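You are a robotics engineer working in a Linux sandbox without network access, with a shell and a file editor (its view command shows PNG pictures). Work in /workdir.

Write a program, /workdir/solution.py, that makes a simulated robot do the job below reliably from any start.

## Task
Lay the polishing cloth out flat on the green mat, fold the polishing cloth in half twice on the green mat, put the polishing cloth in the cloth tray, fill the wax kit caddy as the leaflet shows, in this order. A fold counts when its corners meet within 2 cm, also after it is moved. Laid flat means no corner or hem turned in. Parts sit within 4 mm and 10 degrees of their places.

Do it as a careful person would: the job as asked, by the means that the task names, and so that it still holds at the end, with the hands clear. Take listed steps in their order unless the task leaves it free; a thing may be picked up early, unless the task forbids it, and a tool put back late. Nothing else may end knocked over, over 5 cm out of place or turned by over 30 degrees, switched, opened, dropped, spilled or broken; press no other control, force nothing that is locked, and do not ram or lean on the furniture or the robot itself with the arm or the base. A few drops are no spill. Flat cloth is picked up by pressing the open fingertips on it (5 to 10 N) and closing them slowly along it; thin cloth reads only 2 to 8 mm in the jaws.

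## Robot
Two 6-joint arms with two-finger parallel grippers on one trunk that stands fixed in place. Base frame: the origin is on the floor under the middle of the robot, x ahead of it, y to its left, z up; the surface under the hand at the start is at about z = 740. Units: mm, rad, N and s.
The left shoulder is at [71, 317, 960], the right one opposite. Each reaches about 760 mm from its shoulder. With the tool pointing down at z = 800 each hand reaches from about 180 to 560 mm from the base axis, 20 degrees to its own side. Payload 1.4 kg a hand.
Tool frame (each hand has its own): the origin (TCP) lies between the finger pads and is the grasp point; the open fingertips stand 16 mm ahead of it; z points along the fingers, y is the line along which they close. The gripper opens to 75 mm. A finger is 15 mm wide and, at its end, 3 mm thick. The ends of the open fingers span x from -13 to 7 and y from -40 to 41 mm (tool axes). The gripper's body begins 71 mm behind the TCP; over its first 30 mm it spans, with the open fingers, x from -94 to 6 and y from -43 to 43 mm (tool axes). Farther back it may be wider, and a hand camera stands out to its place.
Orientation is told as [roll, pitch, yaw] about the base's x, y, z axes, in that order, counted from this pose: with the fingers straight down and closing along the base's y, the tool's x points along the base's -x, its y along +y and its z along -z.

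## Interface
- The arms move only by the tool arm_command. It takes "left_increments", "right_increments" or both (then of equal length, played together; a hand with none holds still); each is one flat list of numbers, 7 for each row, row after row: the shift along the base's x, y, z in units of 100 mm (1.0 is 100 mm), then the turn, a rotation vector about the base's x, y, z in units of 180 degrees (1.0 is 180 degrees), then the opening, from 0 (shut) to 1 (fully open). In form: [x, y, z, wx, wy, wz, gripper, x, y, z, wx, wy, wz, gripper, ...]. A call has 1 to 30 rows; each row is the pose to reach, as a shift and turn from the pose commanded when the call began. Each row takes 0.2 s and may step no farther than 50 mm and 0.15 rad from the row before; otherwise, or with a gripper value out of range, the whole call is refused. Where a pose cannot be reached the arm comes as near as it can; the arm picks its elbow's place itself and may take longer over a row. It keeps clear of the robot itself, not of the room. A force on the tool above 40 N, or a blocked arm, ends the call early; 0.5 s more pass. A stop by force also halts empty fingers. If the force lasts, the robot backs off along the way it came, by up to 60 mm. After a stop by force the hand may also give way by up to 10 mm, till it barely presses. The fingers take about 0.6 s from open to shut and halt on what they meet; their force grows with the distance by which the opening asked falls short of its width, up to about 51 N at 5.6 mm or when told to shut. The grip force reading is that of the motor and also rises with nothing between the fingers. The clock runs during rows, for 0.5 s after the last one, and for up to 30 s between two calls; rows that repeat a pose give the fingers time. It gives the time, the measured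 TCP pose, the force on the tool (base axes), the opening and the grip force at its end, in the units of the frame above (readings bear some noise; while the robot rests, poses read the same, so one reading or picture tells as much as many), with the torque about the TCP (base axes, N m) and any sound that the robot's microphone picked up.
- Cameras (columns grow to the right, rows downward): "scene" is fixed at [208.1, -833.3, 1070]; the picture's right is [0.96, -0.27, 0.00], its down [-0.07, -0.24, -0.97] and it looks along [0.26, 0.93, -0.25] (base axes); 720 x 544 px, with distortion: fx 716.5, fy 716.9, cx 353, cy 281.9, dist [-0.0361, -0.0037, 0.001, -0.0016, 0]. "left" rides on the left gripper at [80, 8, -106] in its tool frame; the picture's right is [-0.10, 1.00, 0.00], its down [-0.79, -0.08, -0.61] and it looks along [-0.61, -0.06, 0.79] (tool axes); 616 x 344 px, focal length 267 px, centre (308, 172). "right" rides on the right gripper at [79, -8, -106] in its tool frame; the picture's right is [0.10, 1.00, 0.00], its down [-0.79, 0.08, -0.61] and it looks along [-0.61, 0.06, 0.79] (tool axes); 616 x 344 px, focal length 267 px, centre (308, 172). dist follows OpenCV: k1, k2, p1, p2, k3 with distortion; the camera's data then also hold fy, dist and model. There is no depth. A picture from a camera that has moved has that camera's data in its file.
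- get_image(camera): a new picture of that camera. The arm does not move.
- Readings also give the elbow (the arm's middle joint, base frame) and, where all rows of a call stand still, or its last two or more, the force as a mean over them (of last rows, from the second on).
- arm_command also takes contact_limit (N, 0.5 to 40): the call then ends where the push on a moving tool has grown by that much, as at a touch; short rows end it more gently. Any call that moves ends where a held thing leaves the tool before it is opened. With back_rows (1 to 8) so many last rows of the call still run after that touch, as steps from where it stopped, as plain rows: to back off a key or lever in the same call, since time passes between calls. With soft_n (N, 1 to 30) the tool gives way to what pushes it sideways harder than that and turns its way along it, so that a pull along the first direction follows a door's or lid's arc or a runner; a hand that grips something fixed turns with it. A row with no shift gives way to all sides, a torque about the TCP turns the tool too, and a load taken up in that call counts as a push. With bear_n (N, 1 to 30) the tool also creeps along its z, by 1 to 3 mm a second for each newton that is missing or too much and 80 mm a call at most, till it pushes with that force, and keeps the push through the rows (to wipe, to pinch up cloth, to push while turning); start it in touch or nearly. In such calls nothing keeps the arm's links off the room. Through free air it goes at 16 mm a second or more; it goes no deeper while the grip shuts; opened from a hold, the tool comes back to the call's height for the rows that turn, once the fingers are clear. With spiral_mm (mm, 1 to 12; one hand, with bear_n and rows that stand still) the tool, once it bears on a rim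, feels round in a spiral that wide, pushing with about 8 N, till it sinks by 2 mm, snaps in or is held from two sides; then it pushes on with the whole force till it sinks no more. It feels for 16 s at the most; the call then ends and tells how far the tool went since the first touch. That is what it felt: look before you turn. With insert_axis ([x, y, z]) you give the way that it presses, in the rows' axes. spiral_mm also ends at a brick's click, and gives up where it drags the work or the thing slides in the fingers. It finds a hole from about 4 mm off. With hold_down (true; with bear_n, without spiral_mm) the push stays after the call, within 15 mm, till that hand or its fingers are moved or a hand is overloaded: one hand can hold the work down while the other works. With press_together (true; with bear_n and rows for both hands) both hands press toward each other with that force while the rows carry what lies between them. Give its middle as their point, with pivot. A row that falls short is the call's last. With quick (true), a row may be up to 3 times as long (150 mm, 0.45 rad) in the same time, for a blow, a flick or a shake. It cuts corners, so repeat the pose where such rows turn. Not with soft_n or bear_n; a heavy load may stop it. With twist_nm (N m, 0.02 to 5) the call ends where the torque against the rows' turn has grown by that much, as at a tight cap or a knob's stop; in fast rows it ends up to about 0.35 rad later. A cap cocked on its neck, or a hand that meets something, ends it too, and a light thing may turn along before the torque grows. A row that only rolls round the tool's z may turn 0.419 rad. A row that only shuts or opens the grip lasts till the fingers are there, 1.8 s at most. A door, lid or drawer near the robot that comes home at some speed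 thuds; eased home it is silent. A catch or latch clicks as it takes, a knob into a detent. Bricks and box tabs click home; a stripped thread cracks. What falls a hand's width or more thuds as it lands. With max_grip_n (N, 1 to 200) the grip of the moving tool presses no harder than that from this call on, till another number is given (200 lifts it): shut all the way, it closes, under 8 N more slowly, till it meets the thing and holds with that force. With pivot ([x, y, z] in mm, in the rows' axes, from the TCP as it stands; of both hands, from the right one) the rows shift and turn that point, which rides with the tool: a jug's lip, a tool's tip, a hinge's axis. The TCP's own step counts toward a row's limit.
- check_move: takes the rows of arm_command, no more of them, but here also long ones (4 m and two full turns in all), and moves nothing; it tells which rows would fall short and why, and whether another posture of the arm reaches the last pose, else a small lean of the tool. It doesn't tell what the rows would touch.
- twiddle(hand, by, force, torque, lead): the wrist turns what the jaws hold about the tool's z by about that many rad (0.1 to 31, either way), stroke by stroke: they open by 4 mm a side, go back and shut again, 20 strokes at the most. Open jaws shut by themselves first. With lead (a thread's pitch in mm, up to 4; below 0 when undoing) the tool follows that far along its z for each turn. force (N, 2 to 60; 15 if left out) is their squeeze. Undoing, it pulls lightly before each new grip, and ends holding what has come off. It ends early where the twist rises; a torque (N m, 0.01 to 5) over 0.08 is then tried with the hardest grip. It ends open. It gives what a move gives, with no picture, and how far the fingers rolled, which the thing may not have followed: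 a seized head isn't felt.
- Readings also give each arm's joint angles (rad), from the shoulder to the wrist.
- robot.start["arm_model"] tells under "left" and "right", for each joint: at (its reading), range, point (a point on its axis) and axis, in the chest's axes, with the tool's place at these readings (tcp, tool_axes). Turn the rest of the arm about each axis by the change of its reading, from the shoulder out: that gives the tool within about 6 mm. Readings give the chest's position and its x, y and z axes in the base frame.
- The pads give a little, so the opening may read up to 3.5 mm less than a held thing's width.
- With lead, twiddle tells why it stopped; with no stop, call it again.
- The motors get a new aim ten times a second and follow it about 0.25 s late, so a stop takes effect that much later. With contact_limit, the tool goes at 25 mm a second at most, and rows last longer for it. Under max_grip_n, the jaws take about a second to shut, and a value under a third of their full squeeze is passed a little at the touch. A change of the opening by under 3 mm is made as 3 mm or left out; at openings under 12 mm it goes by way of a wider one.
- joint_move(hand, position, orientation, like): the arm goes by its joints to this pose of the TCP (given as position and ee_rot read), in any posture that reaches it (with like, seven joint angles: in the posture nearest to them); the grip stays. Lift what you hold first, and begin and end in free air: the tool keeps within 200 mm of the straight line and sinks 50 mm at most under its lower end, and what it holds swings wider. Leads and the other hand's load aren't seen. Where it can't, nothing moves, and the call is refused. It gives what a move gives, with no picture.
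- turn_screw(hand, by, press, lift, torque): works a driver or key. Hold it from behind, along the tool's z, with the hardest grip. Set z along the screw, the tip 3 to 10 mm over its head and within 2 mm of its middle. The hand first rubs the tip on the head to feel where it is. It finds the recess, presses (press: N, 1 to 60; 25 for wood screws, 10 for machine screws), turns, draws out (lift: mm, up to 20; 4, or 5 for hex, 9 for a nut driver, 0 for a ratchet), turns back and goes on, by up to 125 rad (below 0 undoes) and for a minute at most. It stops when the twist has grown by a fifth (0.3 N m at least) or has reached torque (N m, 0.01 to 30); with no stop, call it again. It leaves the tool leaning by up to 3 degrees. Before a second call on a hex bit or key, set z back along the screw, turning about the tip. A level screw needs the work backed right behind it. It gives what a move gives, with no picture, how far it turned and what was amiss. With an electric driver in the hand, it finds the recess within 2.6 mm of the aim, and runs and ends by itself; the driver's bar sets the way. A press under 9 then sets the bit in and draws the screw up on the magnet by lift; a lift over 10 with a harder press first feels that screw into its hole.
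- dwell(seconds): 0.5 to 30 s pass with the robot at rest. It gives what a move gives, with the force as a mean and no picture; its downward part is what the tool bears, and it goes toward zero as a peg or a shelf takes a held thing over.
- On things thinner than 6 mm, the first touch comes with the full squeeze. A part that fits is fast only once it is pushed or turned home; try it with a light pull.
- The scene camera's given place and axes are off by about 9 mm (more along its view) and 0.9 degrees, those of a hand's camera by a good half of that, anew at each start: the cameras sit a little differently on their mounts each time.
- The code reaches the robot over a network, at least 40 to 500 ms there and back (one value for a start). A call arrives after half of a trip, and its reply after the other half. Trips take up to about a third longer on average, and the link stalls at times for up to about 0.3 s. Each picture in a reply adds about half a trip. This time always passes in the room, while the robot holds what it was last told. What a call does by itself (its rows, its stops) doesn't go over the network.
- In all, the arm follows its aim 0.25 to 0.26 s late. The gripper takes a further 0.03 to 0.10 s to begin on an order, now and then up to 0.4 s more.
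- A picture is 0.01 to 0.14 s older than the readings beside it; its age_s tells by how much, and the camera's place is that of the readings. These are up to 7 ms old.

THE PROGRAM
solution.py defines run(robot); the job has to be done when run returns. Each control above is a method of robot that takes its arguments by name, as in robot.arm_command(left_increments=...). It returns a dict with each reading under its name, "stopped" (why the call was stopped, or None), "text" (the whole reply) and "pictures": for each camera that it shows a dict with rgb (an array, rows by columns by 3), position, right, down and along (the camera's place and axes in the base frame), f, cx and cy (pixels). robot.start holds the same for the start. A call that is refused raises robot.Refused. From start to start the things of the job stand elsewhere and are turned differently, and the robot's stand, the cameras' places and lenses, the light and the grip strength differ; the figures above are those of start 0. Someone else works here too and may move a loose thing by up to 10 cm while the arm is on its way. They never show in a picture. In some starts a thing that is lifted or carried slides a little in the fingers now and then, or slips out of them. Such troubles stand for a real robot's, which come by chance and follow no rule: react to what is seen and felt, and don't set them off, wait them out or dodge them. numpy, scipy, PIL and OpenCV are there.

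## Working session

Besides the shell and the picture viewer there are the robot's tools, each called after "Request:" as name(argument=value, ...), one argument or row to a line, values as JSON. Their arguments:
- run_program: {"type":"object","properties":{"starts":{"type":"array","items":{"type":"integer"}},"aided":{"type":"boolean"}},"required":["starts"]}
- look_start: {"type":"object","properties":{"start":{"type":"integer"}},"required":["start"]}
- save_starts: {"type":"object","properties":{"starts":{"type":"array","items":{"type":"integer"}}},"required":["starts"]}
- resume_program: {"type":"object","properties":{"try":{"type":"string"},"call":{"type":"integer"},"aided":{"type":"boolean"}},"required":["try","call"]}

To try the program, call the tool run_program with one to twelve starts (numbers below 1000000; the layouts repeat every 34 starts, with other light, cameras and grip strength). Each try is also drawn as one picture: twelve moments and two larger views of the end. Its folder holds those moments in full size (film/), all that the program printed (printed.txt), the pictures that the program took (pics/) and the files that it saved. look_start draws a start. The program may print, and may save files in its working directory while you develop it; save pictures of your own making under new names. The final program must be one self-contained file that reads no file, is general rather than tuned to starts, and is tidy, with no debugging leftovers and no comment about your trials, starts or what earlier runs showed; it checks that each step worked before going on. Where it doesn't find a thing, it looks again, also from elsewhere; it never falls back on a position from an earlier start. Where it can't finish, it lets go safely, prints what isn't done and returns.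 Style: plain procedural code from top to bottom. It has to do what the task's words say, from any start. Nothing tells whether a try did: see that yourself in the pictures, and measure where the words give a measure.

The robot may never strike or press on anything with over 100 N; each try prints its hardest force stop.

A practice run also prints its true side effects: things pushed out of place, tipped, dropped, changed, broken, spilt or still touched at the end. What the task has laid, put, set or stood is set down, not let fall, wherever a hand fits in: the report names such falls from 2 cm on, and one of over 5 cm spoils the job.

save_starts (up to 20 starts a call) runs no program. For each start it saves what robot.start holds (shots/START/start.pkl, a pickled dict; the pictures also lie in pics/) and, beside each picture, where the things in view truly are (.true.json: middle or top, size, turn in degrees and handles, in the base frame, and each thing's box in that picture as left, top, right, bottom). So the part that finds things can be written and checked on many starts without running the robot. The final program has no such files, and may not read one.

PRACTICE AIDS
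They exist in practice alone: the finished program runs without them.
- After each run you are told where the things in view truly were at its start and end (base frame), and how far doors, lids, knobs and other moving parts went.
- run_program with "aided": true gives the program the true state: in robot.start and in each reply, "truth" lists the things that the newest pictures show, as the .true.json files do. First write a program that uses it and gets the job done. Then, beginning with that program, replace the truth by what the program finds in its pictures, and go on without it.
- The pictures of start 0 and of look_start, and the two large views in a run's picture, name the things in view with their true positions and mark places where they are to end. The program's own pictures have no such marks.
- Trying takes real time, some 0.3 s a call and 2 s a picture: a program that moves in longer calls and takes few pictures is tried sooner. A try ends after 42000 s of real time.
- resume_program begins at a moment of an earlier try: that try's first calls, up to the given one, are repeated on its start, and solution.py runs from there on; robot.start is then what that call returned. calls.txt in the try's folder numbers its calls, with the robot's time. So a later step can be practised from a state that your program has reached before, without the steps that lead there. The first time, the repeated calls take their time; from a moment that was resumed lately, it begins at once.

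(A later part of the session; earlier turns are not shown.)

```bash
cd /workdir; cat src/p8_kit.py; cat dev/e21.py
```

```text
# ---------------------------------------------------------------- filling the caddy

GRIP_POINT = np.array([-2.0, 0.0, 8.0])
GRIP_FORCE, HOVER, LIFT = 25.0, 60.0, 56.0


def onto(first, second):
    """The least turn that takes one direction to another."""
    return spun(unit(np.cross(first, second)) * np.arccos(np.clip(first @ second, -1, 1)))


def grip_costs(name, positions, axes, moves, least):
    """What it costs to hold these poses, each drawn back along the tool, raised and opened as the moves say."""
    cost = np.zeros(len(axes))
    for back, rise, opening in moves:
        q = motor_angles("left", positions - back * axes[..., 2] + rise * UP, axes)
        spare, gap = slack(q), np.full(len(q), -99.0)
        usable = (spare > 0) & np.isfinite(cost)
        gap[usable] = clearance("left", q[usable], opening, (name,))
        cost += np.where(gap > least, (np.maximum(16 - gap, 0) / 5) ** 2 + 4 * np.maximum(3 - gap, 0) + (np.maximum(0.12 - spare, 0) / 0.1) ** 2, np.inf)
    return cost + np.nan_to_num(q[:, 4] ** 2 + 0.2 * q[:, 5] ** 2)


def loose_opening(name):
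    return max(KIT[name]["grip"][1], 24) + 9.0


def best_seat(name, foot, axis):
    """How to set a part into its hole when its foot and axis lie so in the tool's frame.

    Gives the cost, the tool's axes, and how deep the hand can take the foot between the other parts.
    """
    level = tool_turn(0.0, np.arctan2(-axis[0], -axis[2]))
    axes, options = turn(2, np.arange(0, 360, 7.5) * DEG) @ onto(level @ axis, UP) @ level, []
    for short in (0.0, 8.0, 15.0):
        cost = grip_costs(name, at_height(hole_of(name), HOLE_FLOOR) - axes @ foot, axes,
                          [(0, rise, loose_opening(name)) for rise in (short, (short + LIFT) / 2, LIFT)], -5)
        options.append((cost.min() + 0.6 * short, axes[np.argmin(cost)], HOLE_FLOOR + short))
        if cost.min() < 5:
            break
    return min(options, key=lambda option: option[0])


def best_grip(name):
    """The pose in which to take a part so that it can also be set into its hole; or None."""
    part, (height, width) = state["parts"][name], KIT[name]["grip"]
    options, opening = [], min(width + 22, FULL_OPENING)
    moves = (0, 0, opening), (HOVER / 2, 0, opening), (HOVER, 0, opening), (0, LIFT, width)
    for tilt in np.arange(-28, 81, 7) * DEG:
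        axes = onto(UP, part["axis"]) @ tool_turn(np.arange(0, 360, 10) * DEG, tilt)
        positions = part["foot"] + height * part["axis"] - axes @ GRIP_POINT
        cost, axis = grip_costs(name, positions, axes, moves, 2), tool_turn(0.0, tilt)[2]
        if np.isfinite(cost.min()):
            total = cost.min() + best_seat(name, GRIP_POINT - height * axis, axis)[0] + ((tilt - 8 * DEG) / (20 * DEG)) ** 2
            options.append((total, positions[np.argmin(cost)], axes[np.argmin(cost)]))
    total, position, axes = min(options, key=lambda option: option[0], default=(np.inf, None, None))
    log("GRIP", name, "cost %.1f" % total, None if axes is None else ("tilt", int(np.arcsin(-axes[:, 0] @ part["axis"]) / DEG), "clear", int(clearance("left", motor_angles("left", position, axes), width + 22, (name,)))))  #DEV
    return (position, axes) if np.isfinite(total) else None


def in_jaws(name):
    return abs(jaw_width("left") - KIT[name]["grip"][1]) < 8


def take_part(name):
    """Go over a part, look where it is now, grip it and lift it. Gives its foot and axis in the tool's frame; or None."""
    opening = min(KIT[name]["grip"][1] + 22, FULL_OPENING)
    for _ in range(3):
        grip, part = best_grip(name), state["parts"][name]
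        if grip is None or not travel("left", motor_angles("left", grip[0] - HOVER * grip[1][:, 2], grip[1]), opening):
            return None
        foot, axis, match = fit_part([look("left")], name, part["foot"], part["axis"], 6 * np.eye(3)[:2], [(1 - part["axis"][2]) * 0.1 * UP])
        log("SEEN", name, "match %.2f" % match, "shift", foot - part["foot"])  #DEV
        if match < 0.45:
            return None
        note_part(name, foot, axis)
        if length(foot - part["foot"]) < 7:
            break
    axes = onto(part["axis"], axis) @ grip[1]
    position = foot + KIT[name]["grip"][0] * axis - axes @ GRIP_POINT
    slide("left", position - 25 * axes[:, 2], axes, 18)
    slide("left", position, axes, 10)
    settle(["left"])
    reached, reached_axes = tool_pose("left")
    play({}, {"left": 0.0}, rest=5, max_grip_n=GRIP_FORCE)
    look("left")  #DEV
    log("GRIPPED", name, "width", jaw_width("left"), "force", state["reading"]["left_grip_force"], "off", (reached - position) @ axes)  #DEV
    if in_jaws(name) and slide("left", position + LIFT * UP, axes, 10) and in_jaws(name):
        return (foot - reached) @ reached_axes * (1, 0, 1), axis @ reached_axes
    play({}, {"left": opening}, rest=2)
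    slide("left", goal_pose("left")[0] - HOVER * axes[:, 2] * (goal_pose("left")[0][2] < position[2] + 20))
    return None


def held_points(name, foot, axis):
    """Points on a held part, in the tool's frame."""
    rim = at_height(heading(np.arange(8) * np.pi / 4), 0) @ onto(UP, axis).T
    radius, top = max(band[0] for band in KIT[name]["bands"]), KIT[name]["grip"][0]
    return np.vstack([foot + height * axis + radius * rim for height in np.arange(0, top, 25)] + [foot])


def see_held(view, name, foot, axis):
    """How a held part lies in the tool's frame now; it may have slid in the fingers."""
    tool = view["axes"] @ camera_pose("left", np.zeros(3), np.eye(3))[1].T
    position = view["place"] - camera_pose("left", np.zeros(3), tool)[0]
    ahead = np.cross((0, 1, 0), axis)
    for scale in (1, 3):
        seen_foot, seen_axis, match = fit_part([view], name, position + tool @ foot, tool @ axis,
                                               np.array([3 * scale * axis, 2 * scale * ahead, (0, 1, 0)]) @ tool.T,
                                               np.array([(0, 3 * scale, 0), ahead]) @ tool.T * DEG)
        log("HELD", name, "match %.2f" % match, "foot shift", (seen_foot - position) @ tool - foot, "along %.1f" % (((seen_foot - position) @ tool - foot) @ axis), "turn", np.cross(axis, seen_axis @ tool) / DEG)  #DEV
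        if match > 0.6:
            foot, axis = (seen_foot - position) @ tool, seen_axis @ tool
            break
    note_part(name, position + tool @ foot, tool @ axis)
    return foot, axis


def foot_height(foot):
    position, axes = tool_pose("left")
    return (position + axes @ foot)[2]


def wobble(name, spot, axes, foot, lean):
    """Lean a part round about its foot, as far as there is room, so that the foot finds its way into the hole."""
    turns, shares = np.linspace(0, 2.5 * np.pi, 16), np.array([0, 0.3, 0.55, 0.8, 1])
    leant = spun(at_height(lean * shares[:, None, None] * heading(turns), 0).reshape(-1, 3)).reshape(5, 16, 3, 3) @ axes
    q = motor_angles("left", spot - leant @ foot, leant)
    gap = clearance("left", q, KIT[name]["grip"][1], (name,))
    free = (slack(q) > 0) & (gap > min(1, gap[0, 0] - 3))
    rows = q[np.maximum(np.cumprod(free, 0).sum(0) - 1, 0), np.arange(16)]
    log("WOBBLE", name, np.cumprod(free, 0).sum(0) - 1)  #DEV
    return play({"left": np.vstack([(q[0, 0] + rows[0]) / 2, rows, (q[0, 0] + rows[-1]) / 2, q[0, 0]])})


def sink_part(name, axes, foot, aside, lowest):
    """Lower a part into its hole with a light push. Tells whether its foot has come down that low."""
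    hole, lean = hole_of(name) + aside, np.clip(2.4 / KIT[name]["hole"][2], 7 * DEG, 11 * DEG)
    slide("left", at_height(hole, CADDY_TOP + 8) - axes @ foot, axes, 10)
    settle(["left"], 1.0)
    for depth, within, share in ((CADDY_TOP - 11, 6, 1.0), (lowest - 5 * (lowest == HOLE_FLOOR), 8, 0.3)):
        spot = at_height(hole, depth)
        log("BEFORE", name, "foot off", to_local("caddy", tool_pose("left")[0] + tool_pose("left")[1] @ foot) - KIT[name]["hole"][:2], "z %.1f" % foot_height(foot))  #DEV
        if not slide("left", spot - axes @ foot, axes, 5):
            return False
        log("DOWN", name, "foot off", to_local("caddy", tool_pose("left")[0] + tool_pose("left")[1] @ foot) - KIT[name]["hole"][:2], "z %.1f" % foot_height(foot))  #DEV
        if foot_height(foot) > depth + within and not wobble(name, spot, axes, foot, share * lean):
            return False
        log("AFTER", name, "foot off", to_local("caddy", tool_pose("left")[0] + tool_pose("left")[1] @ foot) - KIT[name]["hole"][:2], "z %.1f" % foot_height(foot))  #DEV
        if foot_height(foot) > depth + within + 2:
            return False
    return True


def seat_part(name, foot, axis):
    """Carry a held part over its hole, look at both, set it in and let go. Tells whether that worked."""
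    trusted = False
    for aside in np.array([(0, 0), (0, 0), (4, 0), (-4, 0), (0, 4), (0, -4)]):
        cost, axes, lowest = best_seat(name, foot, axis)
        over = motor_angles("left", at_height(hole_of(name), HOLE_FLOOR + LIFT) - axes @ foot, axes)
        if not np.isfinite(cost) or not travel("left", over, 0.0, (name,), 30, held_points(name, foot, axis)) or not in_jaws(name):
            return False
        view = look("left")
        foot, seen_axis = see_held(view, name, foot, axis)
        axes, axis = onto(axes @ seen_axis, UP) @ axes, seen_axis
        if not register_on_caddy(view) and not trusted:
            slide("left", goal_pose("left")[0] + 10 * UP)
            trusted = look_for_caddy(name, foot, axis)
            continue
        if sink_part(name, axes, foot, aside, lowest):
            position, axes = tool_pose("left")
            slide("left", position - UP, axes)
            play({}, {"left": loose_opening(name)}, rest=3)
            slide("left", at_height(position, position[2] + HOLE_FLOOR + LIFT - lowest), axes, 12)
            state["seated"].append(name)
            note_caddy()
            return True
        if not in_jaws(name):
            return False
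        slide("left", at_height(hole_of(name), HOLE_FLOOR + LIFT) - axes @ foot, axes, 12)
    return False


def look_for_caddy(name, foot, axis):
    """Look at the caddy from high up, with a part in the hand, and search for it if it has been moved."""
    views, points = [], at_height(from_local("caddy", box_corners(CADDY_HALF, CADDY_TOP)[:, :2]), CADDY_TOP)
    state["floor"] = 1030.0
    for wish in ((-150, 0, 400), (-80, 120, 400), (-80, -120, 400)):
        q = viewpoint("left", points, points.mean(0) + wish, jaw_width("left"), (name,))
        if q is not None and travel("left", q, 0.0, (name,), 30, held_points(name, foot, axis)):
            views.append(look("left"))
            see_held(views[-1], name, foot, axis)
            if register_on_caddy(views[-1]) or find_caddy(views):
                return True
    return False


def is_seated(view, name):
    """Whether a picture shows a part standing on the floor of its hole."""
    floor = at_height(hole_of(name), HOLE_FLOOR)
    foot, _, match = fit_part([view], name, floor, UP, np.diag([1.5, 1.5, 8.0]))
    log("SEATED", name, "match %.2f" % match, "off", foot - floor)  #DEV
    return match > 0.3 and length(foot - floor) < 12


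def fill_caddy():
    park("right")
    for name in KIT:
        for _ in range(3):
            if name not in state["parts"]:
                break
            held = take_part(name)
            if held is not None and seat_part(name, *held):
                view = look("left")
                register_on_caddy(view)
                is_seated(view, name)
                break
            log("FAILED", name, state.get("stopped"), jaw_width("left"))  #DEV
            if held is not None and in_jaws(name):
                raise GiveUp("the %s does not go into its hole" % name)
            survey_kit([name], False, state["parts"][name]["foot"][:2], np.array([120, 120]))

def run(robot):
    wake(robot)
    try:
        views = calibrate()
        state["fixtures"]["heap"] = (at_height(errors_of("mat"), 775), np.eye(3), np.array([110, 130, 35.0]))
        survey_room(views)
        for name, part in state["parts"].items():
            log("FOUND", name, part["foot"][:2] - from_true(LAYOUTS[layout()][name]))
        fill_caddy()
        park("left")
    except GiveUp as e:
        log("GIVEUP", e)
        print(e)
    finally:
        dump()
```

```bash
cd /workdir; cat src/p1_model.py
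```

```text
"""Spread, fold and stow the polishing cloth, then fill the wax kit caddy.

Lengths are in mm and angles in rad, in the base frame. Poses are true poses: the errors of
the arms and of the hand cameras are estimated from the mat, the caddy and the fingertips.
"""
import itertools
import pickle, time  #DEV

import cv2
import numpy as np
from scipy.ndimage import gaussian_filter1d, maximum_filter1d, minimum_filter1d
from scipy.optimize import least_squares
from scipy.spatial import cKDTree
from scipy.spatial.transform import Rotation

DEG = np.pi / 180
UP = np.array([0.0, 0.0, 1.0])
HANDS = ("left", "right")
OTHER = {"left": "right", "right": "left"}

# The robot.
SHOULDER = {"left": np.array([60.0, 300.0, 960.0]), "right": np.array([60.0, -300.0, 960.0])}
UPPER_ARM, FOREARM, FOREARM_BEND = 264.0, np.hypot(245, 60), np.arctan2(60, 245)
WRIST_TO_TCP = np.array([44.0, 0.0, 166.3])
TOOL_DOWN = np.diag([-1.0, 1.0, -1.0])
JOINT_LOW = np.array([-2.5, -1.536, 0.035, -1.536, -1.536, -2.059])
JOINT_HIGH = np.array([2.5, 2.059, 3.054, 1.536, 1.536, 2.059])
LINK_MASS = np.array([0.15, 1.47, 0.98, 0.47, 0.4, 0.7])
STIFFNESS = np.array([80.0, 80, 80, 10, 10, 10])
FRICTION_LAG = np.array([0.22, 0.42, 0.55, 0.40, 0.45, 0.40]) * DEG
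GEAR_PLAY = np.array([0.15, 0.04, 0.02, 0.02, 0.07, 0.05]) * DEG
EXTRA_TILTS = np.arange(-60, 96, 2.5) * DEG
FULL_OPENING = 75.0
TIP_AHEAD = 16.0
# A finger from its tip on: z in the tool frame, x of its curved back, its thickness.
FINGER_PROFILE = np.array([[16, -6.5, 3], [5, -15, 4.6], [-5, -22.3, 6.5], [-12, -26, 8.2], [-26, -36, 14],
                           [-40, -49, 20], [-52, -66, 23], [-63, -94, 24]])

# Errors of one arm: joint offsets, sag per N m, play under gravity, shift and lean of its
# foot, shift and turn of its camera. Both arms, the mat and the caddy share one estimate.
OFFSET, SAG, PLAY = slice(0, 6), slice(6, 12), slice(12, 18)
SHIFT, LEAN, CAMERA_SHIFT, CAMERA_TURN = slice(18, 21), slice(21, 24), slice(24, 27), slice(27, 30)
ERROR_MEAN = np.r_[np.zeros(6), np.array([0, .03, .1, .2, 0, 0, 0, 0, 0, .1, .1, .35]) * DEG, np.zeros(12)]
ERROR_SPREAD = np.r_[np.array([.7, 1, 1.5, 2, 2, 2.5, 0, .1, .15, .4, .3, 0, 0, .05, .08, .2, .15, .3]) * DEG,
                     7, 3, 3, .3 * DEG, .6 * DEG, 0, 3.5, 3.5, 3.5, np.full(3, .45 * DEG)]
SLOTS = {"left": slice(0, 30), "right": slice(30, 60), "mat": slice(60, 63), "caddy": slice(63, 66)}

# The things of the job.
TABLE_Z, MAT_Z = 740.0, 743.0
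MAT_HALF = np.array([180.0, 210.0])
SHORT, LONG, DIAGONAL = 300.0, 360.0, 469.0
PINCH_PUSH, BRUSH_PUSH, RIDGE_OPENING, WIDE_RIDGE = 8.0, 6.0, 48.0, 56.0
TIP_INSET, FLAP, EDGE = 30.0, 14.0, 11.0

state = {}


class GiveUp(Exception):
    """The job cannot be carried on."""


def log(*words):  #DEV
    with np.printoptions(precision=1, suppress=True, linewidth=200), open("log.txt", "a") as f:  #DEV
        print("%6.1f %5d" % (state["reading"]["time_s"], time.time() - state["t0"]), *words, file=f)  #DEV


# ---------------------------------------------------------------- geometry

def turn(axis, angle):
    """Rotation matrices about the x (0), y (1) or z (2) axis."""
    angle = np.asarray(angle, float)
    matrix = np.zeros(angle.shape + (3, 3))
    i, j = (axis + 1) % 3, (axis + 2) % 3
    matrix[..., axis, axis] = 1
    matrix[..., i, i] = matrix[..., j, j] = np.cos(angle)
    matrix[..., j, i] = np.sin(angle)
    matrix[..., i, j] = -np.sin(angle)
    return matrix


def spun(vector):
    return Rotation.from_rotvec(vector).as_matrix()


def turn_between(first, second):
    return Rotation.from_matrix(second @ first.T).as_rotvec()


def apply(matrix, vector):
    return np.einsum("...ij,...j->...i", matrix, vector)


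def length(vector):
    return np.linalg.norm(vector, axis=-1)


def unit(vector):
    vector = np.asarray(vector, float)
    return vector / (length(vector)[..., None] + 1e-9)


def bearing(vector):
    return np.arctan2(vector[..., 1], vector[..., 0])


def heading(angle):
    return np.stack([np.cos(angle), np.sin(angle)], -1)


def wrapped(angle):
    return (angle + np.pi) % (2 * np.pi) - np.pi


def across(vector):
    return np.stack([-vector[..., 1], vector[..., 0]], -1)


def at_height(xy, z):
    xy = np.asarray(xy, float)[..., :2]
    return np.concatenate([xy, np.broadcast_to(np.asarray(z, float)[..., None], xy.shape[:-1] + (1,))], -1)


def combinations(*choices):
    """One flat array for each argument, together holding every combination."""
    return [grid.ravel() for grid in np.meshgrid(*choices, indexing="ij")]


def tool_turn(yaw, tilt=0.0, side=0.0, spin=0.0):
    """Tool axes: fingers down and facing yaw, then tilted forward, to the side, and spun."""
    return turn(2, yaw) @ turn(1, -np.asarray(tilt)) @ turn(0, side) @ turn(2, spin) @ TOOL_DOWN


# ---------------------------------------------------------------- arm model

def chain(hand, q):
    """Joint places, joint axes, TCP and tool axes of a flawless arm."""
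    frame = turn(2, q[..., 0])
    place = SHOULDER[hand] + np.zeros(q.shape[:-1] + (3,))
    places, axes = [place], [frame[..., 2]]
    steps = (((20, 0, 0), 1, 0), ((0, 0, UPPER_ARM), 1, np.pi / 2), ((245, 0, 60), 1, np.pi / 2),
             ((0, 0, -74), 0, 0), ((0, 0, 0), 2, 0))
    for joint, (link, axis, zero) in enumerate(steps, 1):
        place = place + frame @ np.array(link, float)
        frame = frame @ turn(axis, q[..., joint] - zero)
        places.append(place)
        axes.append(frame[..., axis])
    frame = frame @ TOOL_DOWN
    return np.stack(places, -2), np.stack(axes, -2), place + frame @ WRIST_TO_TCP, frame


def solve_chain(hand, position, axes):
    """Joint angles of a flawless arm; not a number where the pose is too far."""
    wrist = position - axes @ WRIST_TO_TCP - SHOULDER[hand]
    swing = bearing(wrist)
    rest = turn(2, -swing) @ axes @ TOOL_DOWN
    pitch = np.arctan2(rest[..., 0, 2], rest[..., 2, 2])
    out = length(wrist[..., :2]) - 20 + 74 * np.sin(pitch)
    up = wrist[..., 2] + 74 * np.cos(pitch)
    span = np.hypot(out, up)
    with np.errstate(invalid="ignore"):
        shoulder = np.arctan2(out, up) - np.arccos((UPPER_ARM ** 2 + span ** 2 - FOREARM ** 2) / (2 * UPPER_ARM * span))
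        elbow = np.arccos((span ** 2 - UPPER_ARM ** 2 - FOREARM ** 2) / (2 * UPPER_ARM * FOREARM)) + FOREARM_BEND
    return np.stack([swing, shoulder, elbow, pitch - shoulder - elbow + np.pi,
                     -np.arcsin(np.clip(rest[..., 1, 2], -1, 1)), np.arctan2(rest[..., 1, 0], rest[..., 1, 1])], -1)


def gravity_torque(hand, q):
    places, axes, _, tool = chain(hand, q)
    centres = (places + np.concatenate([places[..., 1:, :], places[..., 5:, :]], -2)) / 2
    centres[..., 5, :] += tool @ np.array([5.0, 0.0, 70.0])
    weight = 9.81e-3 * LINK_MASS[:, None]
    moment = np.flip(np.cumsum(np.flip(weight * centres, -2), -2), -2) - np.cumsum(weight[::-1], 0)[::-1] * places
    return np.sum(np.cross(UP, moment) * axes, -1)


def yielding(hand, q, force):
    """How far the motors' aims lie beyond q when the fingertips push with this force."""
    places, axes, position, tool = chain(hand, q)
    tips = position + TIP_AHEAD * tool[..., 2]
    return 1e-3 * np.cross(axes, tips[..., None, :] - places) @ force / STIFFNESS


def errors_of(name):
    return state["estimate"][SLOTS[name]]


def joint_error(hand, q):
    errors, torque = errors_of(hand), gravity_torque(hand, q)
    return errors[OFFSET] + errors[SAG] * torque + errors[PLAY] * np.tanh(torque / 0.05)


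def true_pose(hand, q, sense=0.0):
    """Where the tool is when the motors read q; sense is the way that each joint last went."""
    errors = errors_of(hand)
    _, _, position, axes = chain(hand, q + joint_error(hand, q) - GEAR_PLAY * sense)
    lean = spun(errors[LEAN])
    return SHOULDER[hand] + errors[SHIFT] + (position - SHOULDER[hand]) @ lean.T, lean @ axes


def motor_angles(hand, position, axes):
    errors = errors_of(hand)
    lean = spun(errors[LEAN])
    q = solve_chain(hand, SHOULDER[hand] + (position - SHOULDER[hand] - errors[SHIFT]) @ lean, lean.T @ axes)
    return q - joint_error(hand, q - errors[OFFSET])


def slack(q):
    """How far the joints are from their ends and the arm from being stretched; below 0 is out of reach."""
    ends = np.minimum(q - JOINT_LOW, JOINT_HIGH - q).min(-1) - 0.035
    return np.nan_to_num(np.minimum(ends, (q[..., 2] - FOREARM_BEND - 0.3) / 2), nan=-1.0)


def camera_pose(hand, position, axes):
    errors, (place, turned) = errors_of(hand), state["mount"][hand]
    return position + axes @ (place + errors[CAMERA_SHIFT]), axes @ spun(errors[CAMERA_TURN]) @ turned


def read_angles(hand):
    angles, sign = state["reading"][hand + "_joint angles"], 1 if hand == "left" else -1
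    return np.array([-sign * angles[0], angles[1], angles[3], angles[4], sign * (angles[5] - np.pi / 2), sign * angles[6]])


def read_sense(hand):
    return np.tanh((state["aim"][hand] - read_angles(hand)) / 0.004)


def tool_pose(hand):
    return true_pose(hand, read_angles(hand), read_sense(hand))


def jaw_width(hand):
    return state["reading"][hand + "_grip_width"]


def wake(robot):
    """Take over the start readings; nothing is known yet of the room."""
    state.clear()
    state.update(robot=robot, reading=robot.start, aim={}, goal={}, sense={}, push={}, grip={}, mount={}, lens={},
                 holding={}, parts={}, fixtures={}, seated=[], wood={hand: np.array([0.19, 0.35, 5.0]) for hand in HANDS})
    state["t0"], state["pictures"] = time.time(), []  #DEV
    state["estimate"] = np.r_[ERROR_MEAN, ERROR_MEAN, np.zeros(6)]
    state["doubt"] = np.diag(np.r_[ERROR_SPREAD, ERROR_SPREAD, np.zeros(6)] ** 2)
    for hand in HANDS:
        q, picture = read_angles(hand), robot.start["pictures"][hand]
        _, _, position, axes = chain(hand, q)
        state["aim"][hand], state["goal"][hand], state["sense"][hand], state["push"][hand] = q, q, np.zeros(6), np.zeros(3)
        state["grip"][hand] = jaw_width(hand)
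        state["mount"][hand] = (axes.T @ (picture["position"] - position), axes.T @ given_axes(picture))
        state["lens"][hand] = (picture["f"], np.array([picture["cx"], picture["cy"]]), picture["rgb"].shape[1::-1])


def given_axes(picture):
    return Rotation.from_matrix(np.array([picture["right"], picture["down"], picture["along"]]).T).as_matrix()
```

```bash
cd /workdir; cat src/p2_motion.py
```

```text
# ---------------------------------------------------------------- clearance

def hand_points(opening):
    """Points on the fingers, the gripper's body and the camera's stick, in the tool frame."""
    points = []
    for z, back, thick in FINGER_PROFILE:
        for x, side in itertools.product(np.linspace(6, back, 2 + int(6 - back) // 22), (-1, 1)):
            points += [(x, side * opening / 2, z), (x, side * (opening / 2 + thick * (1 - (6 - x) / 170)), z)]
    points += itertools.product((-94, -69, -44, -19, 6), (-47, -24, 0, 24, 47), (-71, -98))
    points += [(x, 0, -112) for x in (20, 40, 60)]
    points += itertools.product((70, 100), (-19, 0, 19), (-96, -126))
    return np.array(points, float)


def arm_balls(hand, q):
    """Centres and radii of balls that cover the wrist and the two long links."""
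    places, _, position, axes = chain(hand, q + errors_of(hand)[OFFSET])
    shoulder, elbow, knuckle, wrist = (places[..., k, :] for k in (1, 2, 3, 4))
    centres = [wrist + axes[..., 2] * 40, wrist, (wrist + knuckle) / 2, knuckle]
    centres += [elbow + (knuckle - elbow) * k / 4 for k in range(4)] + [(shoulder + elbow) / 2]
    return np.stack(centres, -2) + errors_of(hand)[SHIFT], np.array([36, 52, 52, 42, 45, 40, 40, 40, 45.0])


def box_distance(points, box):
    centre, axes, half = box
    beyond = np.abs((points - centre) @ axes) - half
    return length(np.maximum(beyond, 0)) + np.minimum(beyond.max(-1), 0)


def post_distance(out, up):
    """Distance from a cylinder for points that lie so far beyond its side and beyond its end."""
    return np.hypot(np.maximum(out, 0), np.maximum(up, 0)) + np.minimum(np.maximum(out, up), 0)


def part_distance(points, name, foot, axis):
    height = (points - foot) @ axis
    out = length(points - foot - height[..., None] * axis)
    return np.min([post_distance(out - radius, np.maximum(height - high, -height)) for radius, _, high, _ in KIT[name]["bands"]], 0)


def room_distance(points, ignore=()):
    """Distance from points to the nearest thing that stands on the table or belongs to the robot's trunk."""
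    nearest = box_distance(points, (np.array([-20.0, 0, 875]), np.eye(3), np.array([150.0, 400, 45])))
    nearest = np.minimum(nearest, box_distance(points, (np.array([0.0, 0, 840]), np.eye(3), np.array([170.0, 170, 80]))))
    nearest = np.minimum(nearest, length(points[..., :2] - (-40, 0)) - 60)
    for name, box in state["fixtures"].items():
        if name not in ignore:
            nearest = np.minimum(nearest, box_distance(points, box))
    for name, part in state["parts"].items():
        if name not in ignore:
            nearest = np.minimum(nearest, part_distance(points, name, part["foot"], part["axis"]))
    return nearest


def clearance(hand, q, opening, ignore=(), other=None):
    """Least gap between an arm at q and the room or the other arm; the fingertips may touch the table."""
    position, axes = true_pose(hand, q)
    model = hand_points(opening)
    points = position[..., None, :] + model @ np.swapaxes(axes, -1, -2)
    centres, radii = arm_balls(hand, q)
    gap = np.minimum(room_distance(points, ignore).min(-1), (room_distance(centres[..., :8, :], ignore) - radii[:8]).min(-1))
    gap = np.minimum(gap, points[..., model[:, 2] < -30, 2].min(-1) - TABLE_Z)
    if "arm" not in ignore:
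        other = state["goal"][OTHER[hand]] if other is None else other
        gap = np.minimum(gap, arms_gap(hand, q, other))
    return np.nan_to_num(gap, nan=-99.0)


def padded_balls(hand, q):
    """Centres and radii of balls that cover an arm and its hand, with the margin that the robot keeps by itself."""
    pairs = np.array([[0, 12, -2, 22], [-15, 18, -30, 30], [-48, 20, -56, 34], [-10, 20, -58, 32], [-72, 22, -85, 38], [-22, 22, -85, 38]], float)
    hand_balls = np.vstack([pairs, pairs * (1, -1, 1, 1), [[45, 0, -112, 23], [86, 0, -112, 36]]])
    centres, radii = arm_balls(hand, q)
    position, axes = true_pose(hand, q)
    return (np.concatenate([centres, position[..., None, :] + hand_balls[:, :3] @ np.swapaxes(axes, -1, -2)], -2),
            np.r_[radii + (15, 19, 19, 22, 33, 22, 22, 22, 25), hand_balls[:, 3]])


def arms_gap(hand, q, other):
    """Least gap between this arm at q and the other one at its angles."""
    (mine, my_radii), (theirs, their_radii) = padded_balls(hand, q), padded_balls(OTHER[hand], other)
    squares = np.sum(mine ** 2, -1)[..., :, None] + np.sum(theirs ** 2, -1)[..., None, :] - 2 * mine @ np.swapaxes(theirs, -1, -2)
    return (np.sqrt(np.abs(squares)) - my_radii[:, None] - their_radii).min((-1, -2))


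# ---------------------------------------------------------------- motion

def goal_pose(hand):
    return true_pose(hand, state["goal"][hand])


def straight(first, second, count):
    """Poses on the line from one pose to another, without the first."""
    share = np.arange(1, count + 1)[:, None] / count
    return first[0] + share * (second[0] - first[0]), spun(share * turn_between(first[1], second[1])) @ first[1]


def line_rows(hand, start, position, axes, step):
    first = true_pose(hand, start)
    count = max(length(position - first[0]) / step, length(turn_between(first[1], axes)) / min(0.12, step / 120))
    return motor_angles(hand, *straight(first, (position, axes), int(np.ceil(count + 1e-6))))


def joint_rows(hand, start, end, step):
    shares = np.linspace(0, 1, 41)
    effort = np.r_[0, np.cumsum(row_effort(hand, start + shares[:, None] * (end - start), step, 0.12) + 1e-9)]
    shares = np.interp(np.linspace(0, effort[-1], int(np.ceil(effort[-1])) + 1)[1:], effort, shares)
    return start + shares[:, None] * (end - start)


def play(paths, grips=None, rest=0, push=0.0, drags=None, **options):
    """Run rows of motor angles, for one hand or both. Tells whether all were carried out.

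    The fingertips press down with push, and sideways with their hand's drag times as much.
    """
    grips, drags = grips or {}, drags or {}
    count = rest + max([len(rows) for rows in paths.values()] + [np.size(grip) for grip in grips.values()])
    tracks, pieces = {}, np.ones(count, int)
    for hand in set(paths) | set(grips):
        rows, grip = np.reshape(paths.get(hand, state["goal"][hand]), (-1, 6)), np.atleast_1d(grips.get(hand, state["grip"][hand]))
        if np.isnan(rows).any():
            raise GiveUp("a pose is out of reach")
        aims = motor_aims(hand, prolonged(rows, count), np.outer(prolonged(np.atleast_1d(push), count), np.r_[drags.get(hand, (0, 0)), -1]))
        tracks[hand] = aims, prolonged(grip, count)
        fine = row_effort(hand, between(aims, np.arange(4 * count + 1) / 4), 46.0, 0.138).reshape(count, 4)
        pieces = np.maximum(pieces, np.ceil(4 * fine.max(1)).astype(int))
    marks = np.concatenate([row + np.arange(1, number + 1) / number for row, number in enumerate(pieces)])
    for begin in range(0, len(marks), 30):
        increments = {}
        for hand, (aims, grip) in tracks.items():
            chunk = marks[begin:begin + 30]
            increments[hand + "_increments"] = to_increments(hand, between(aims, chunk), grip[np.ceil(chunk - 1e-9).astype(int) - 1])
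        try:
            reading = state["reading"] = state["robot"].arm_command(**increments, **options)
        except state["robot"].Refused:
            reading = dict(state["reading"], stopped="refused")
        state.setdefault("calls", []).append(({hand: state["aim"][hand].copy() for hand in HANDS}, {k: v for k, v in reading.items() if k not in ("pictures", "text")}, options))  #DEV
        for hand in tracks:  #DEV
            log(" ", hand, len(increments[hand + "_increments"]) // 7, "rows to", goal_pose(hand)[0], "off", tool_pose(hand)[0] - goal_pose(hand)[0], "F", reading[hand + "_force"], "w", jaw_width(hand), reading["stopped"] or "", [(k, v) for k, v in reading.items() if not k.startswith(("left_", "right_", "chest", "time", "text", "pictures", "stopped", "truth", "left joints", "right joints", "stops so far"))] or "")  #DEV
        if reading["stopped"] or any("out of reach" in key for key in reading):
            log("  TEXT", reading["stopped"], [line for line in reading["text"].splitlines() if not line.startswith(("left_", "right_", "chest", "time", "left joints", "right joints"))])  #DEV
            state["stopped"] = str(reading["stopped"])
            for hand in HANDS:
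                if "now the measured one" in state["stopped"]:
                    take_over(hand, read_angles(hand))
                elif hand in tracks:
                    command_afresh(hand)
            return False
    return True


def take_over(hand, q):
    state["goal"][hand] = state["aim"][hand] = q
    state["sense"][hand], state["push"][hand] = np.zeros(6), np.zeros(3)


def command_afresh(hand):
    """After a call that ended early, command the pose at which the arm stands, or one a little higher."""
    reading, q = state["reading"], read_angles(hand)
    _, _, position, axes = chain(hand, q)
    for rise in (0.0, 10.0, 25.0):
        try:
            state["reading"] = state["robot"].joint_move(hand=hand, position=(position + rise * UP).tolist(),
                                                         orientation=reading[hand + "_ee_rot"], like=reading[hand + "_joint angles"])
        except state["robot"].Refused as e:
            log("  TEXT afresh", e)  #DEV
            continue
        q = solve_chain(hand, position + rise * UP, axes)
        break
    take_over(hand, read_angles(hand) if np.isnan(q).any() else q)


def between(rows, marks):
    return np.stack([np.interp(marks, np.arange(len(rows)), column) for column in rows.T], -1)


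def prolonged(rows, count):
    return rows[np.minimum(np.arange(count), len(rows) - 1)]


def row_effort(hand, rows, step, swing):
    """The steps from row to row, as shares of the longest allowed shift or turn."""
    _, _, positions, axes = chain(hand, rows)
    turns = Rotation.from_matrix(axes[1:] @ np.swapaxes(axes[:-1], 1, 2)).magnitude()
    return np.maximum(length(np.diff(positions, axis=0)) / step, turns / swing)


def motor_aims(hand, rows, pushes):
    """The aims for the motors, from the present one on: each joint is led by as much as friction and the push hold it back."""
    aims = [state["aim"][hand]]
    for q, push in zip(rows, pushes):
        changed = np.any(q != state["goal"][hand]) or np.any(push != state["push"][hand])
        state["sense"][hand] = np.clip(state["sense"][hand] + (q - state["goal"][hand]) / 0.003, -1, 1)
        state["goal"][hand], state["push"][hand] = q, push
        aims.append(q + FRICTION_LAG * state["sense"][hand] + yielding(hand, q, push) if changed else aims[-1])
    return np.array(aims)


def to_increments(hand, aims, grips):
    _, _, origin, origin_axes = chain(hand, state["aim"][hand])
    _, _, positions, axes = chain(hand, aims)
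    state["aim"][hand], state["grip"][hand] = aims[-1], grips[-1]
    rows = np.c_[(positions - origin) / 100, turn_between(origin_axes, axes) / np.pi, np.clip(np.divide(grips, FULL_OPENING), 0, 1)]
    return rows.ravel().tolist()


def slide(hand, position, axes=None, step=25.0, grip=None, **options):
    """Move the tool on a straight line."""
    axes = goal_pose(hand)[1] if axes is None else axes
    rows = line_rows(hand, state["goal"][hand], np.asarray(position, float), axes, step)
    return play({hand: rows}, None if grip is None else {hand: grip}, **options)


def settle(hands, within=1.5, tries=2):
    """Push the joints that friction has left short of their goal."""
    for _ in range(tries):
        increments = {}
        for hand in hands:
            if length(tool_pose(hand)[0] - goal_pose(hand)[0]) > within:
                q, aim = read_angles(hand), state["aim"][hand]
                missing = state["goal"][hand] + GEAR_PLAY * read_sense(hand) - q
                way = np.sign(missing)
                pushed = q + missing + way * np.maximum(FRICTION_LAG * 0.8, way * (aim - q))
                pushed = np.where(np.abs(missing) > 0.1 * DEG, pushed, aim)
                pushed = state["goal"][hand] + np.clip(pushed - state["goal"][hand], -2 * DEG, 2 * DEG)
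                increments[hand + "_increments"] = to_increments(hand, pushed[None], [state["grip"][hand]])
        if not increments:
            return
        state["reading"] = state["robot"].arm_command(**increments)
        log("  settle", [tool_pose(hand)[0] - goal_pose(hand)[0] for hand in hands])  #DEV


def raised(hand, q, rise, retreat):
    """The posture that holds the tool higher and nearer, tilted outward as far as the wrist needs; or None."""
    position, axes = true_pose(hand, q)
    outward = np.array([np.cos(q[0]), np.sin(q[0]), 0.0])
    tilt, back = combinations(np.arange(0, 70, 6) * DEG, np.array([0.0, 25, 50, -25]))
    options = motor_angles(hand, position + rise * UP - (back[:, None] + retreat) * outward, spun(tilt[:, None] * np.cross(outward, UP)) @ axes)
    cost = np.where(slack(options) > 0.01, tilt + np.abs(back) / 60, np.inf)
    return options[np.argmin(cost)] if np.isfinite(cost.min()) else None


def route(hand, end, opening, ignore=(), step=42.0, load=None):
    """Rows to a posture that keep clear of the room: direct if possible, else over the top."""
    start = state["goal"][hand]

    def gaps(rows):
        gap = clearance(hand, rows, opening, ignore)
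        position, axes = true_pose(hand, rows)
        gap = np.minimum(gap, position[:, 2] - MAT_Z)
        if load is not None:
            points = position[:, None] + load @ np.swapaxes(axes, 1, 2)
            gap = np.minimum(gap, np.minimum(room_distance(points, ignore), points[..., 2] - TABLE_Z).min(-1))
        return gap

    first, last = gaps(np.array([start, end]))
    best, best_score = None, -np.inf
    for away, toward in sorted(itertools.product(((0, 0), (50, 0), (110, 0), (30, 65), (180, 0)), repeat=2), key=np.sum):
        stops = [start, raised(hand, start, *away) if any(away) else start, raised(hand, end, *toward) if any(toward) else end, end]
        if any(stop is None for stop in stops):
            continue
        legs = [(a, b) for a, b in zip(stops, stops[1:]) if a is not b]
        fine = np.vstack([joint_rows(hand, a, b, 14.0) for a, b in legs])
        way = np.cumsum(length(np.diff(true_pose(hand, np.vstack([start, fine]))[0], axis=0)))
        wanted = np.minimum(25, np.minimum(first - 2 + 0.2 * way, last - 2 + 0.2 * (way[-1] - way)))
        gap = gaps(fine)
        score = (gap - wanted).min()
        if score > best_score and gap.min() > min(first, last, 6) - 5:
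            best, best_score = legs, score
        if score >= 0:
            break
    if best_score < -15:
        return None
    return np.vstack([joint_rows(hand, a, b, step) for a, b in best])


def leaning(hand, position, axes):
    """Tilt, side tilt and spin of the tool, counted from the way that the arm reaches; the spin within the wrist's range."""
    rest = turn(2, -bearing(position - SHOULDER[hand])) @ axes @ TOOL_DOWN
    return np.stack([-np.arctan2(rest[..., 0, 2], rest[..., 2, 2]), -np.arcsin(rest[..., 1, 2]),
                     np.clip(np.arctan2(rest[..., 1, 0], rest[..., 1, 1]), -1.85, 1.85)], -1)


def tilted_postures(hand, positions, leanings, ignore=()):
    """For each position the postures with that leaning and any further tilt, and what each of them costs."""
    tilt, side, spin = leanings.T[..., None]
    options = motor_angles(hand, positions[:, None], tool_turn(bearing(positions - SHOULDER[hand])[:, None], tilt + EXTRA_TILTS, side, spin))
    usable = (slack(options) > 0) & (np.abs(tilt + EXTRA_TILTS) < 40 * DEG + (positions[:, 2:] - MAT_Z - 20) / 200)
    gap = np.zeros(usable.shape)
    gap[usable] = clearance(hand, options[usable], 10.0, ("arm", *ignore))
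    return options, np.where(gap > 0, EXTRA_TILTS ** 2 + (np.maximum(20 - gap, 0) / 10) ** 2, np.inf)


def carry_rows(hand, positions, axes, ignore=()):
    """Rows that take the TCP through the positions and end with these axes, tilted outward as far as the arm needs.

    A position that cannot be held is drawn toward the middle of the arm's range.
    """
    leanings = np.linspace(leaning(hand, *goal_pose(hand)), leaning(hand, positions[-1], axes), len(positions) + 1)[1:]
    options, cost = tilted_postures(hand, positions, leanings, ignore)
    for _ in range(20):
        beyond = ~np.isfinite(cost.min(1))
        if not beyond.any():
            break
        log("BEYOND", hand, positions[beyond].round().tolist())  #DEV
        easy = SHOULDER[hand] + at_height(380 * unit((positions - SHOULDER[hand])[:, :2]), -60)
        positions = positions + 8 * beyond[:, None] * unit(easy - positions)
        options[beyond], cost[beyond] = tilted_postures(hand, positions[beyond], leanings[beyond], ignore)
    else:
        raise GiveUp("the %s hand cannot carry the cloth that way" % hand)
    cost[-1] *= 20
    jump = 16 * (EXTRA_TILTS[:, None] - EXTRA_TILTS) ** 2
    total, came_from = 16 * EXTRA_TILTS ** 2 + cost[0], []
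    for row_cost in cost[1:]:
        came_from.append(np.argmin(total + jump, 1))
        total = np.min(total + jump, 1) + row_cost
    chosen = [int(np.argmin(total))]
    for links in came_from[::-1]:
        chosen.append(links[chosen[-1]])
    return options[np.arange(len(positions)), chosen[::-1]]


def parted(paths, ignore):
    """Both arms' rows with the tools leant so that the arms keep a gap; the TCPs go the same way."""
    poses = {hand: true_pose(hand, rows) for hand, rows in paths.items()}
    blend = np.maximum(1 - np.abs(np.linspace(0, 5, len(paths["left"]) + 1)[1:, None] - np.arange(1, 6)), 0)
    best, random = np.zeros((2, 5, 3)), np.random.default_rng(0)
    for spread in np.geomspace(0.25, 0.04, 30):
        trials = best + spread * random.normal(size=(24, 2, 5, 3)) * (random.random((24, 2, 5, 1)) < 0.35)
        trials[0] = best
        rows, cost = {}, 0.0
        for hand, lean in zip(HANDS, np.moveaxis(blend @ trials, 1, 0)):
            rows[hand] = motor_angles(hand, poses[hand][0], spun(lean.reshape(-1, 3)).reshape(lean.shape + (3,)) @ poses[hand][1])
            cost = cost + length(lean) ** 2 + 1000 * np.maximum(-slack(rows[hand]), 0)
            cost = cost + (np.maximum(12 - clearance(hand, rows[hand], 10.0, ("arm", *ignore)), 0) / 7) ** 2
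        cost = cost + (np.maximum(18 - arms_gap("left", rows["left"], rows["right"]), 0) / 7) ** 2
        chosen = np.argmin(np.nan_to_num(cost.sum(1), nan=np.inf))
        best = trials[chosen]
    return {hand: rows[hand][chosen] for hand in HANDS}


def carry(ways, step, axes=None, ignore=()):
    """Take one hand or both along their points, in step with each other, and on again if a slip ends the call."""
    ways = {hand: np.vstack([goal_pose(hand)[0], way]) for hand, way in ways.items()}
    legs = np.max([length(np.diff(way, axis=0)) for way in ways.values()], 0)
    along = np.r_[0, np.cumsum(legs + 1e-6)]
    marks = np.linspace(0, along[-1], int(np.ceil(along[-1] / step)) + 1)[1:]
    courses = {hand: (np.stack([np.interp(marks, along, column) for column in way.T], -1), axes[hand] if axes else goal_pose(hand)[1])
               for hand, way in ways.items()}
    paths = {hand: carry_rows(hand, *course, ignore) for hand, course in courses.items()}
    if len(paths) == 2 and arms_gap("left", paths["left"], paths["right"]).min() < 12:
        paths = parted(paths, ignore)
    if len(paths) == 2:  #DEV
        log("GAP", int(arms_gap("left", paths["left"], paths["right"]).min()))  #DEV
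    for _ in range(3):
        if play(paths):
            return True
        if "left the tool" not in state["stopped"]:
            break
        reached = np.argmin(sum(length(rows - state["goal"][hand]) for hand, rows in paths.items()))
        paths = {hand: rows[reached:] for hand, rows in paths.items()}
    return False


def within_reach(points, axes, way, most=240):
    """The least shift along a way after which each hand can hold its point, with a little to spare; or None."""
    for shift in sorted(np.arange(-most, most + 1, 10.0), key=abs):
        for hand, point in points.items():
            positions = point + np.outer([shift - 6, shift + 6], at_height(way, 0))
            if not np.isfinite(tilted_postures(hand, positions, leaning(hand, positions, axes[hand]))[1].min(1)).all():
                break
        else:
            return shift
    return None


def travel(hand, end, grip=None, ignore=(), step=42.0, load=None):
    """Go to a posture through free air. Tells whether the arm got there."""
    opening = state["grip"][hand] if grip is None else grip
    for _ in range(2):
        rows = route(hand, end, max(opening, jaw_width(hand)), ignore, step, load)
        if rows is not None and play({hand: rows}, {hand: opening}):
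            return True
        if OTHER[hand] not in state["holding"]:
            park(OTHER[hand])
    return False


def park(hand):
    """Fold an arm away, high up on its own side."""
    sign = 1 if hand == "left" else -1
    q = np.array([sign * 0.75, -0.15, 1.65, 1.35, 0.0, 0.0])
    if np.abs(state["goal"][hand] - q).max() > 0.05:
        rows = route(hand, q, jaw_width(hand))
        if rows is not None:
            play({hand: rows})
```

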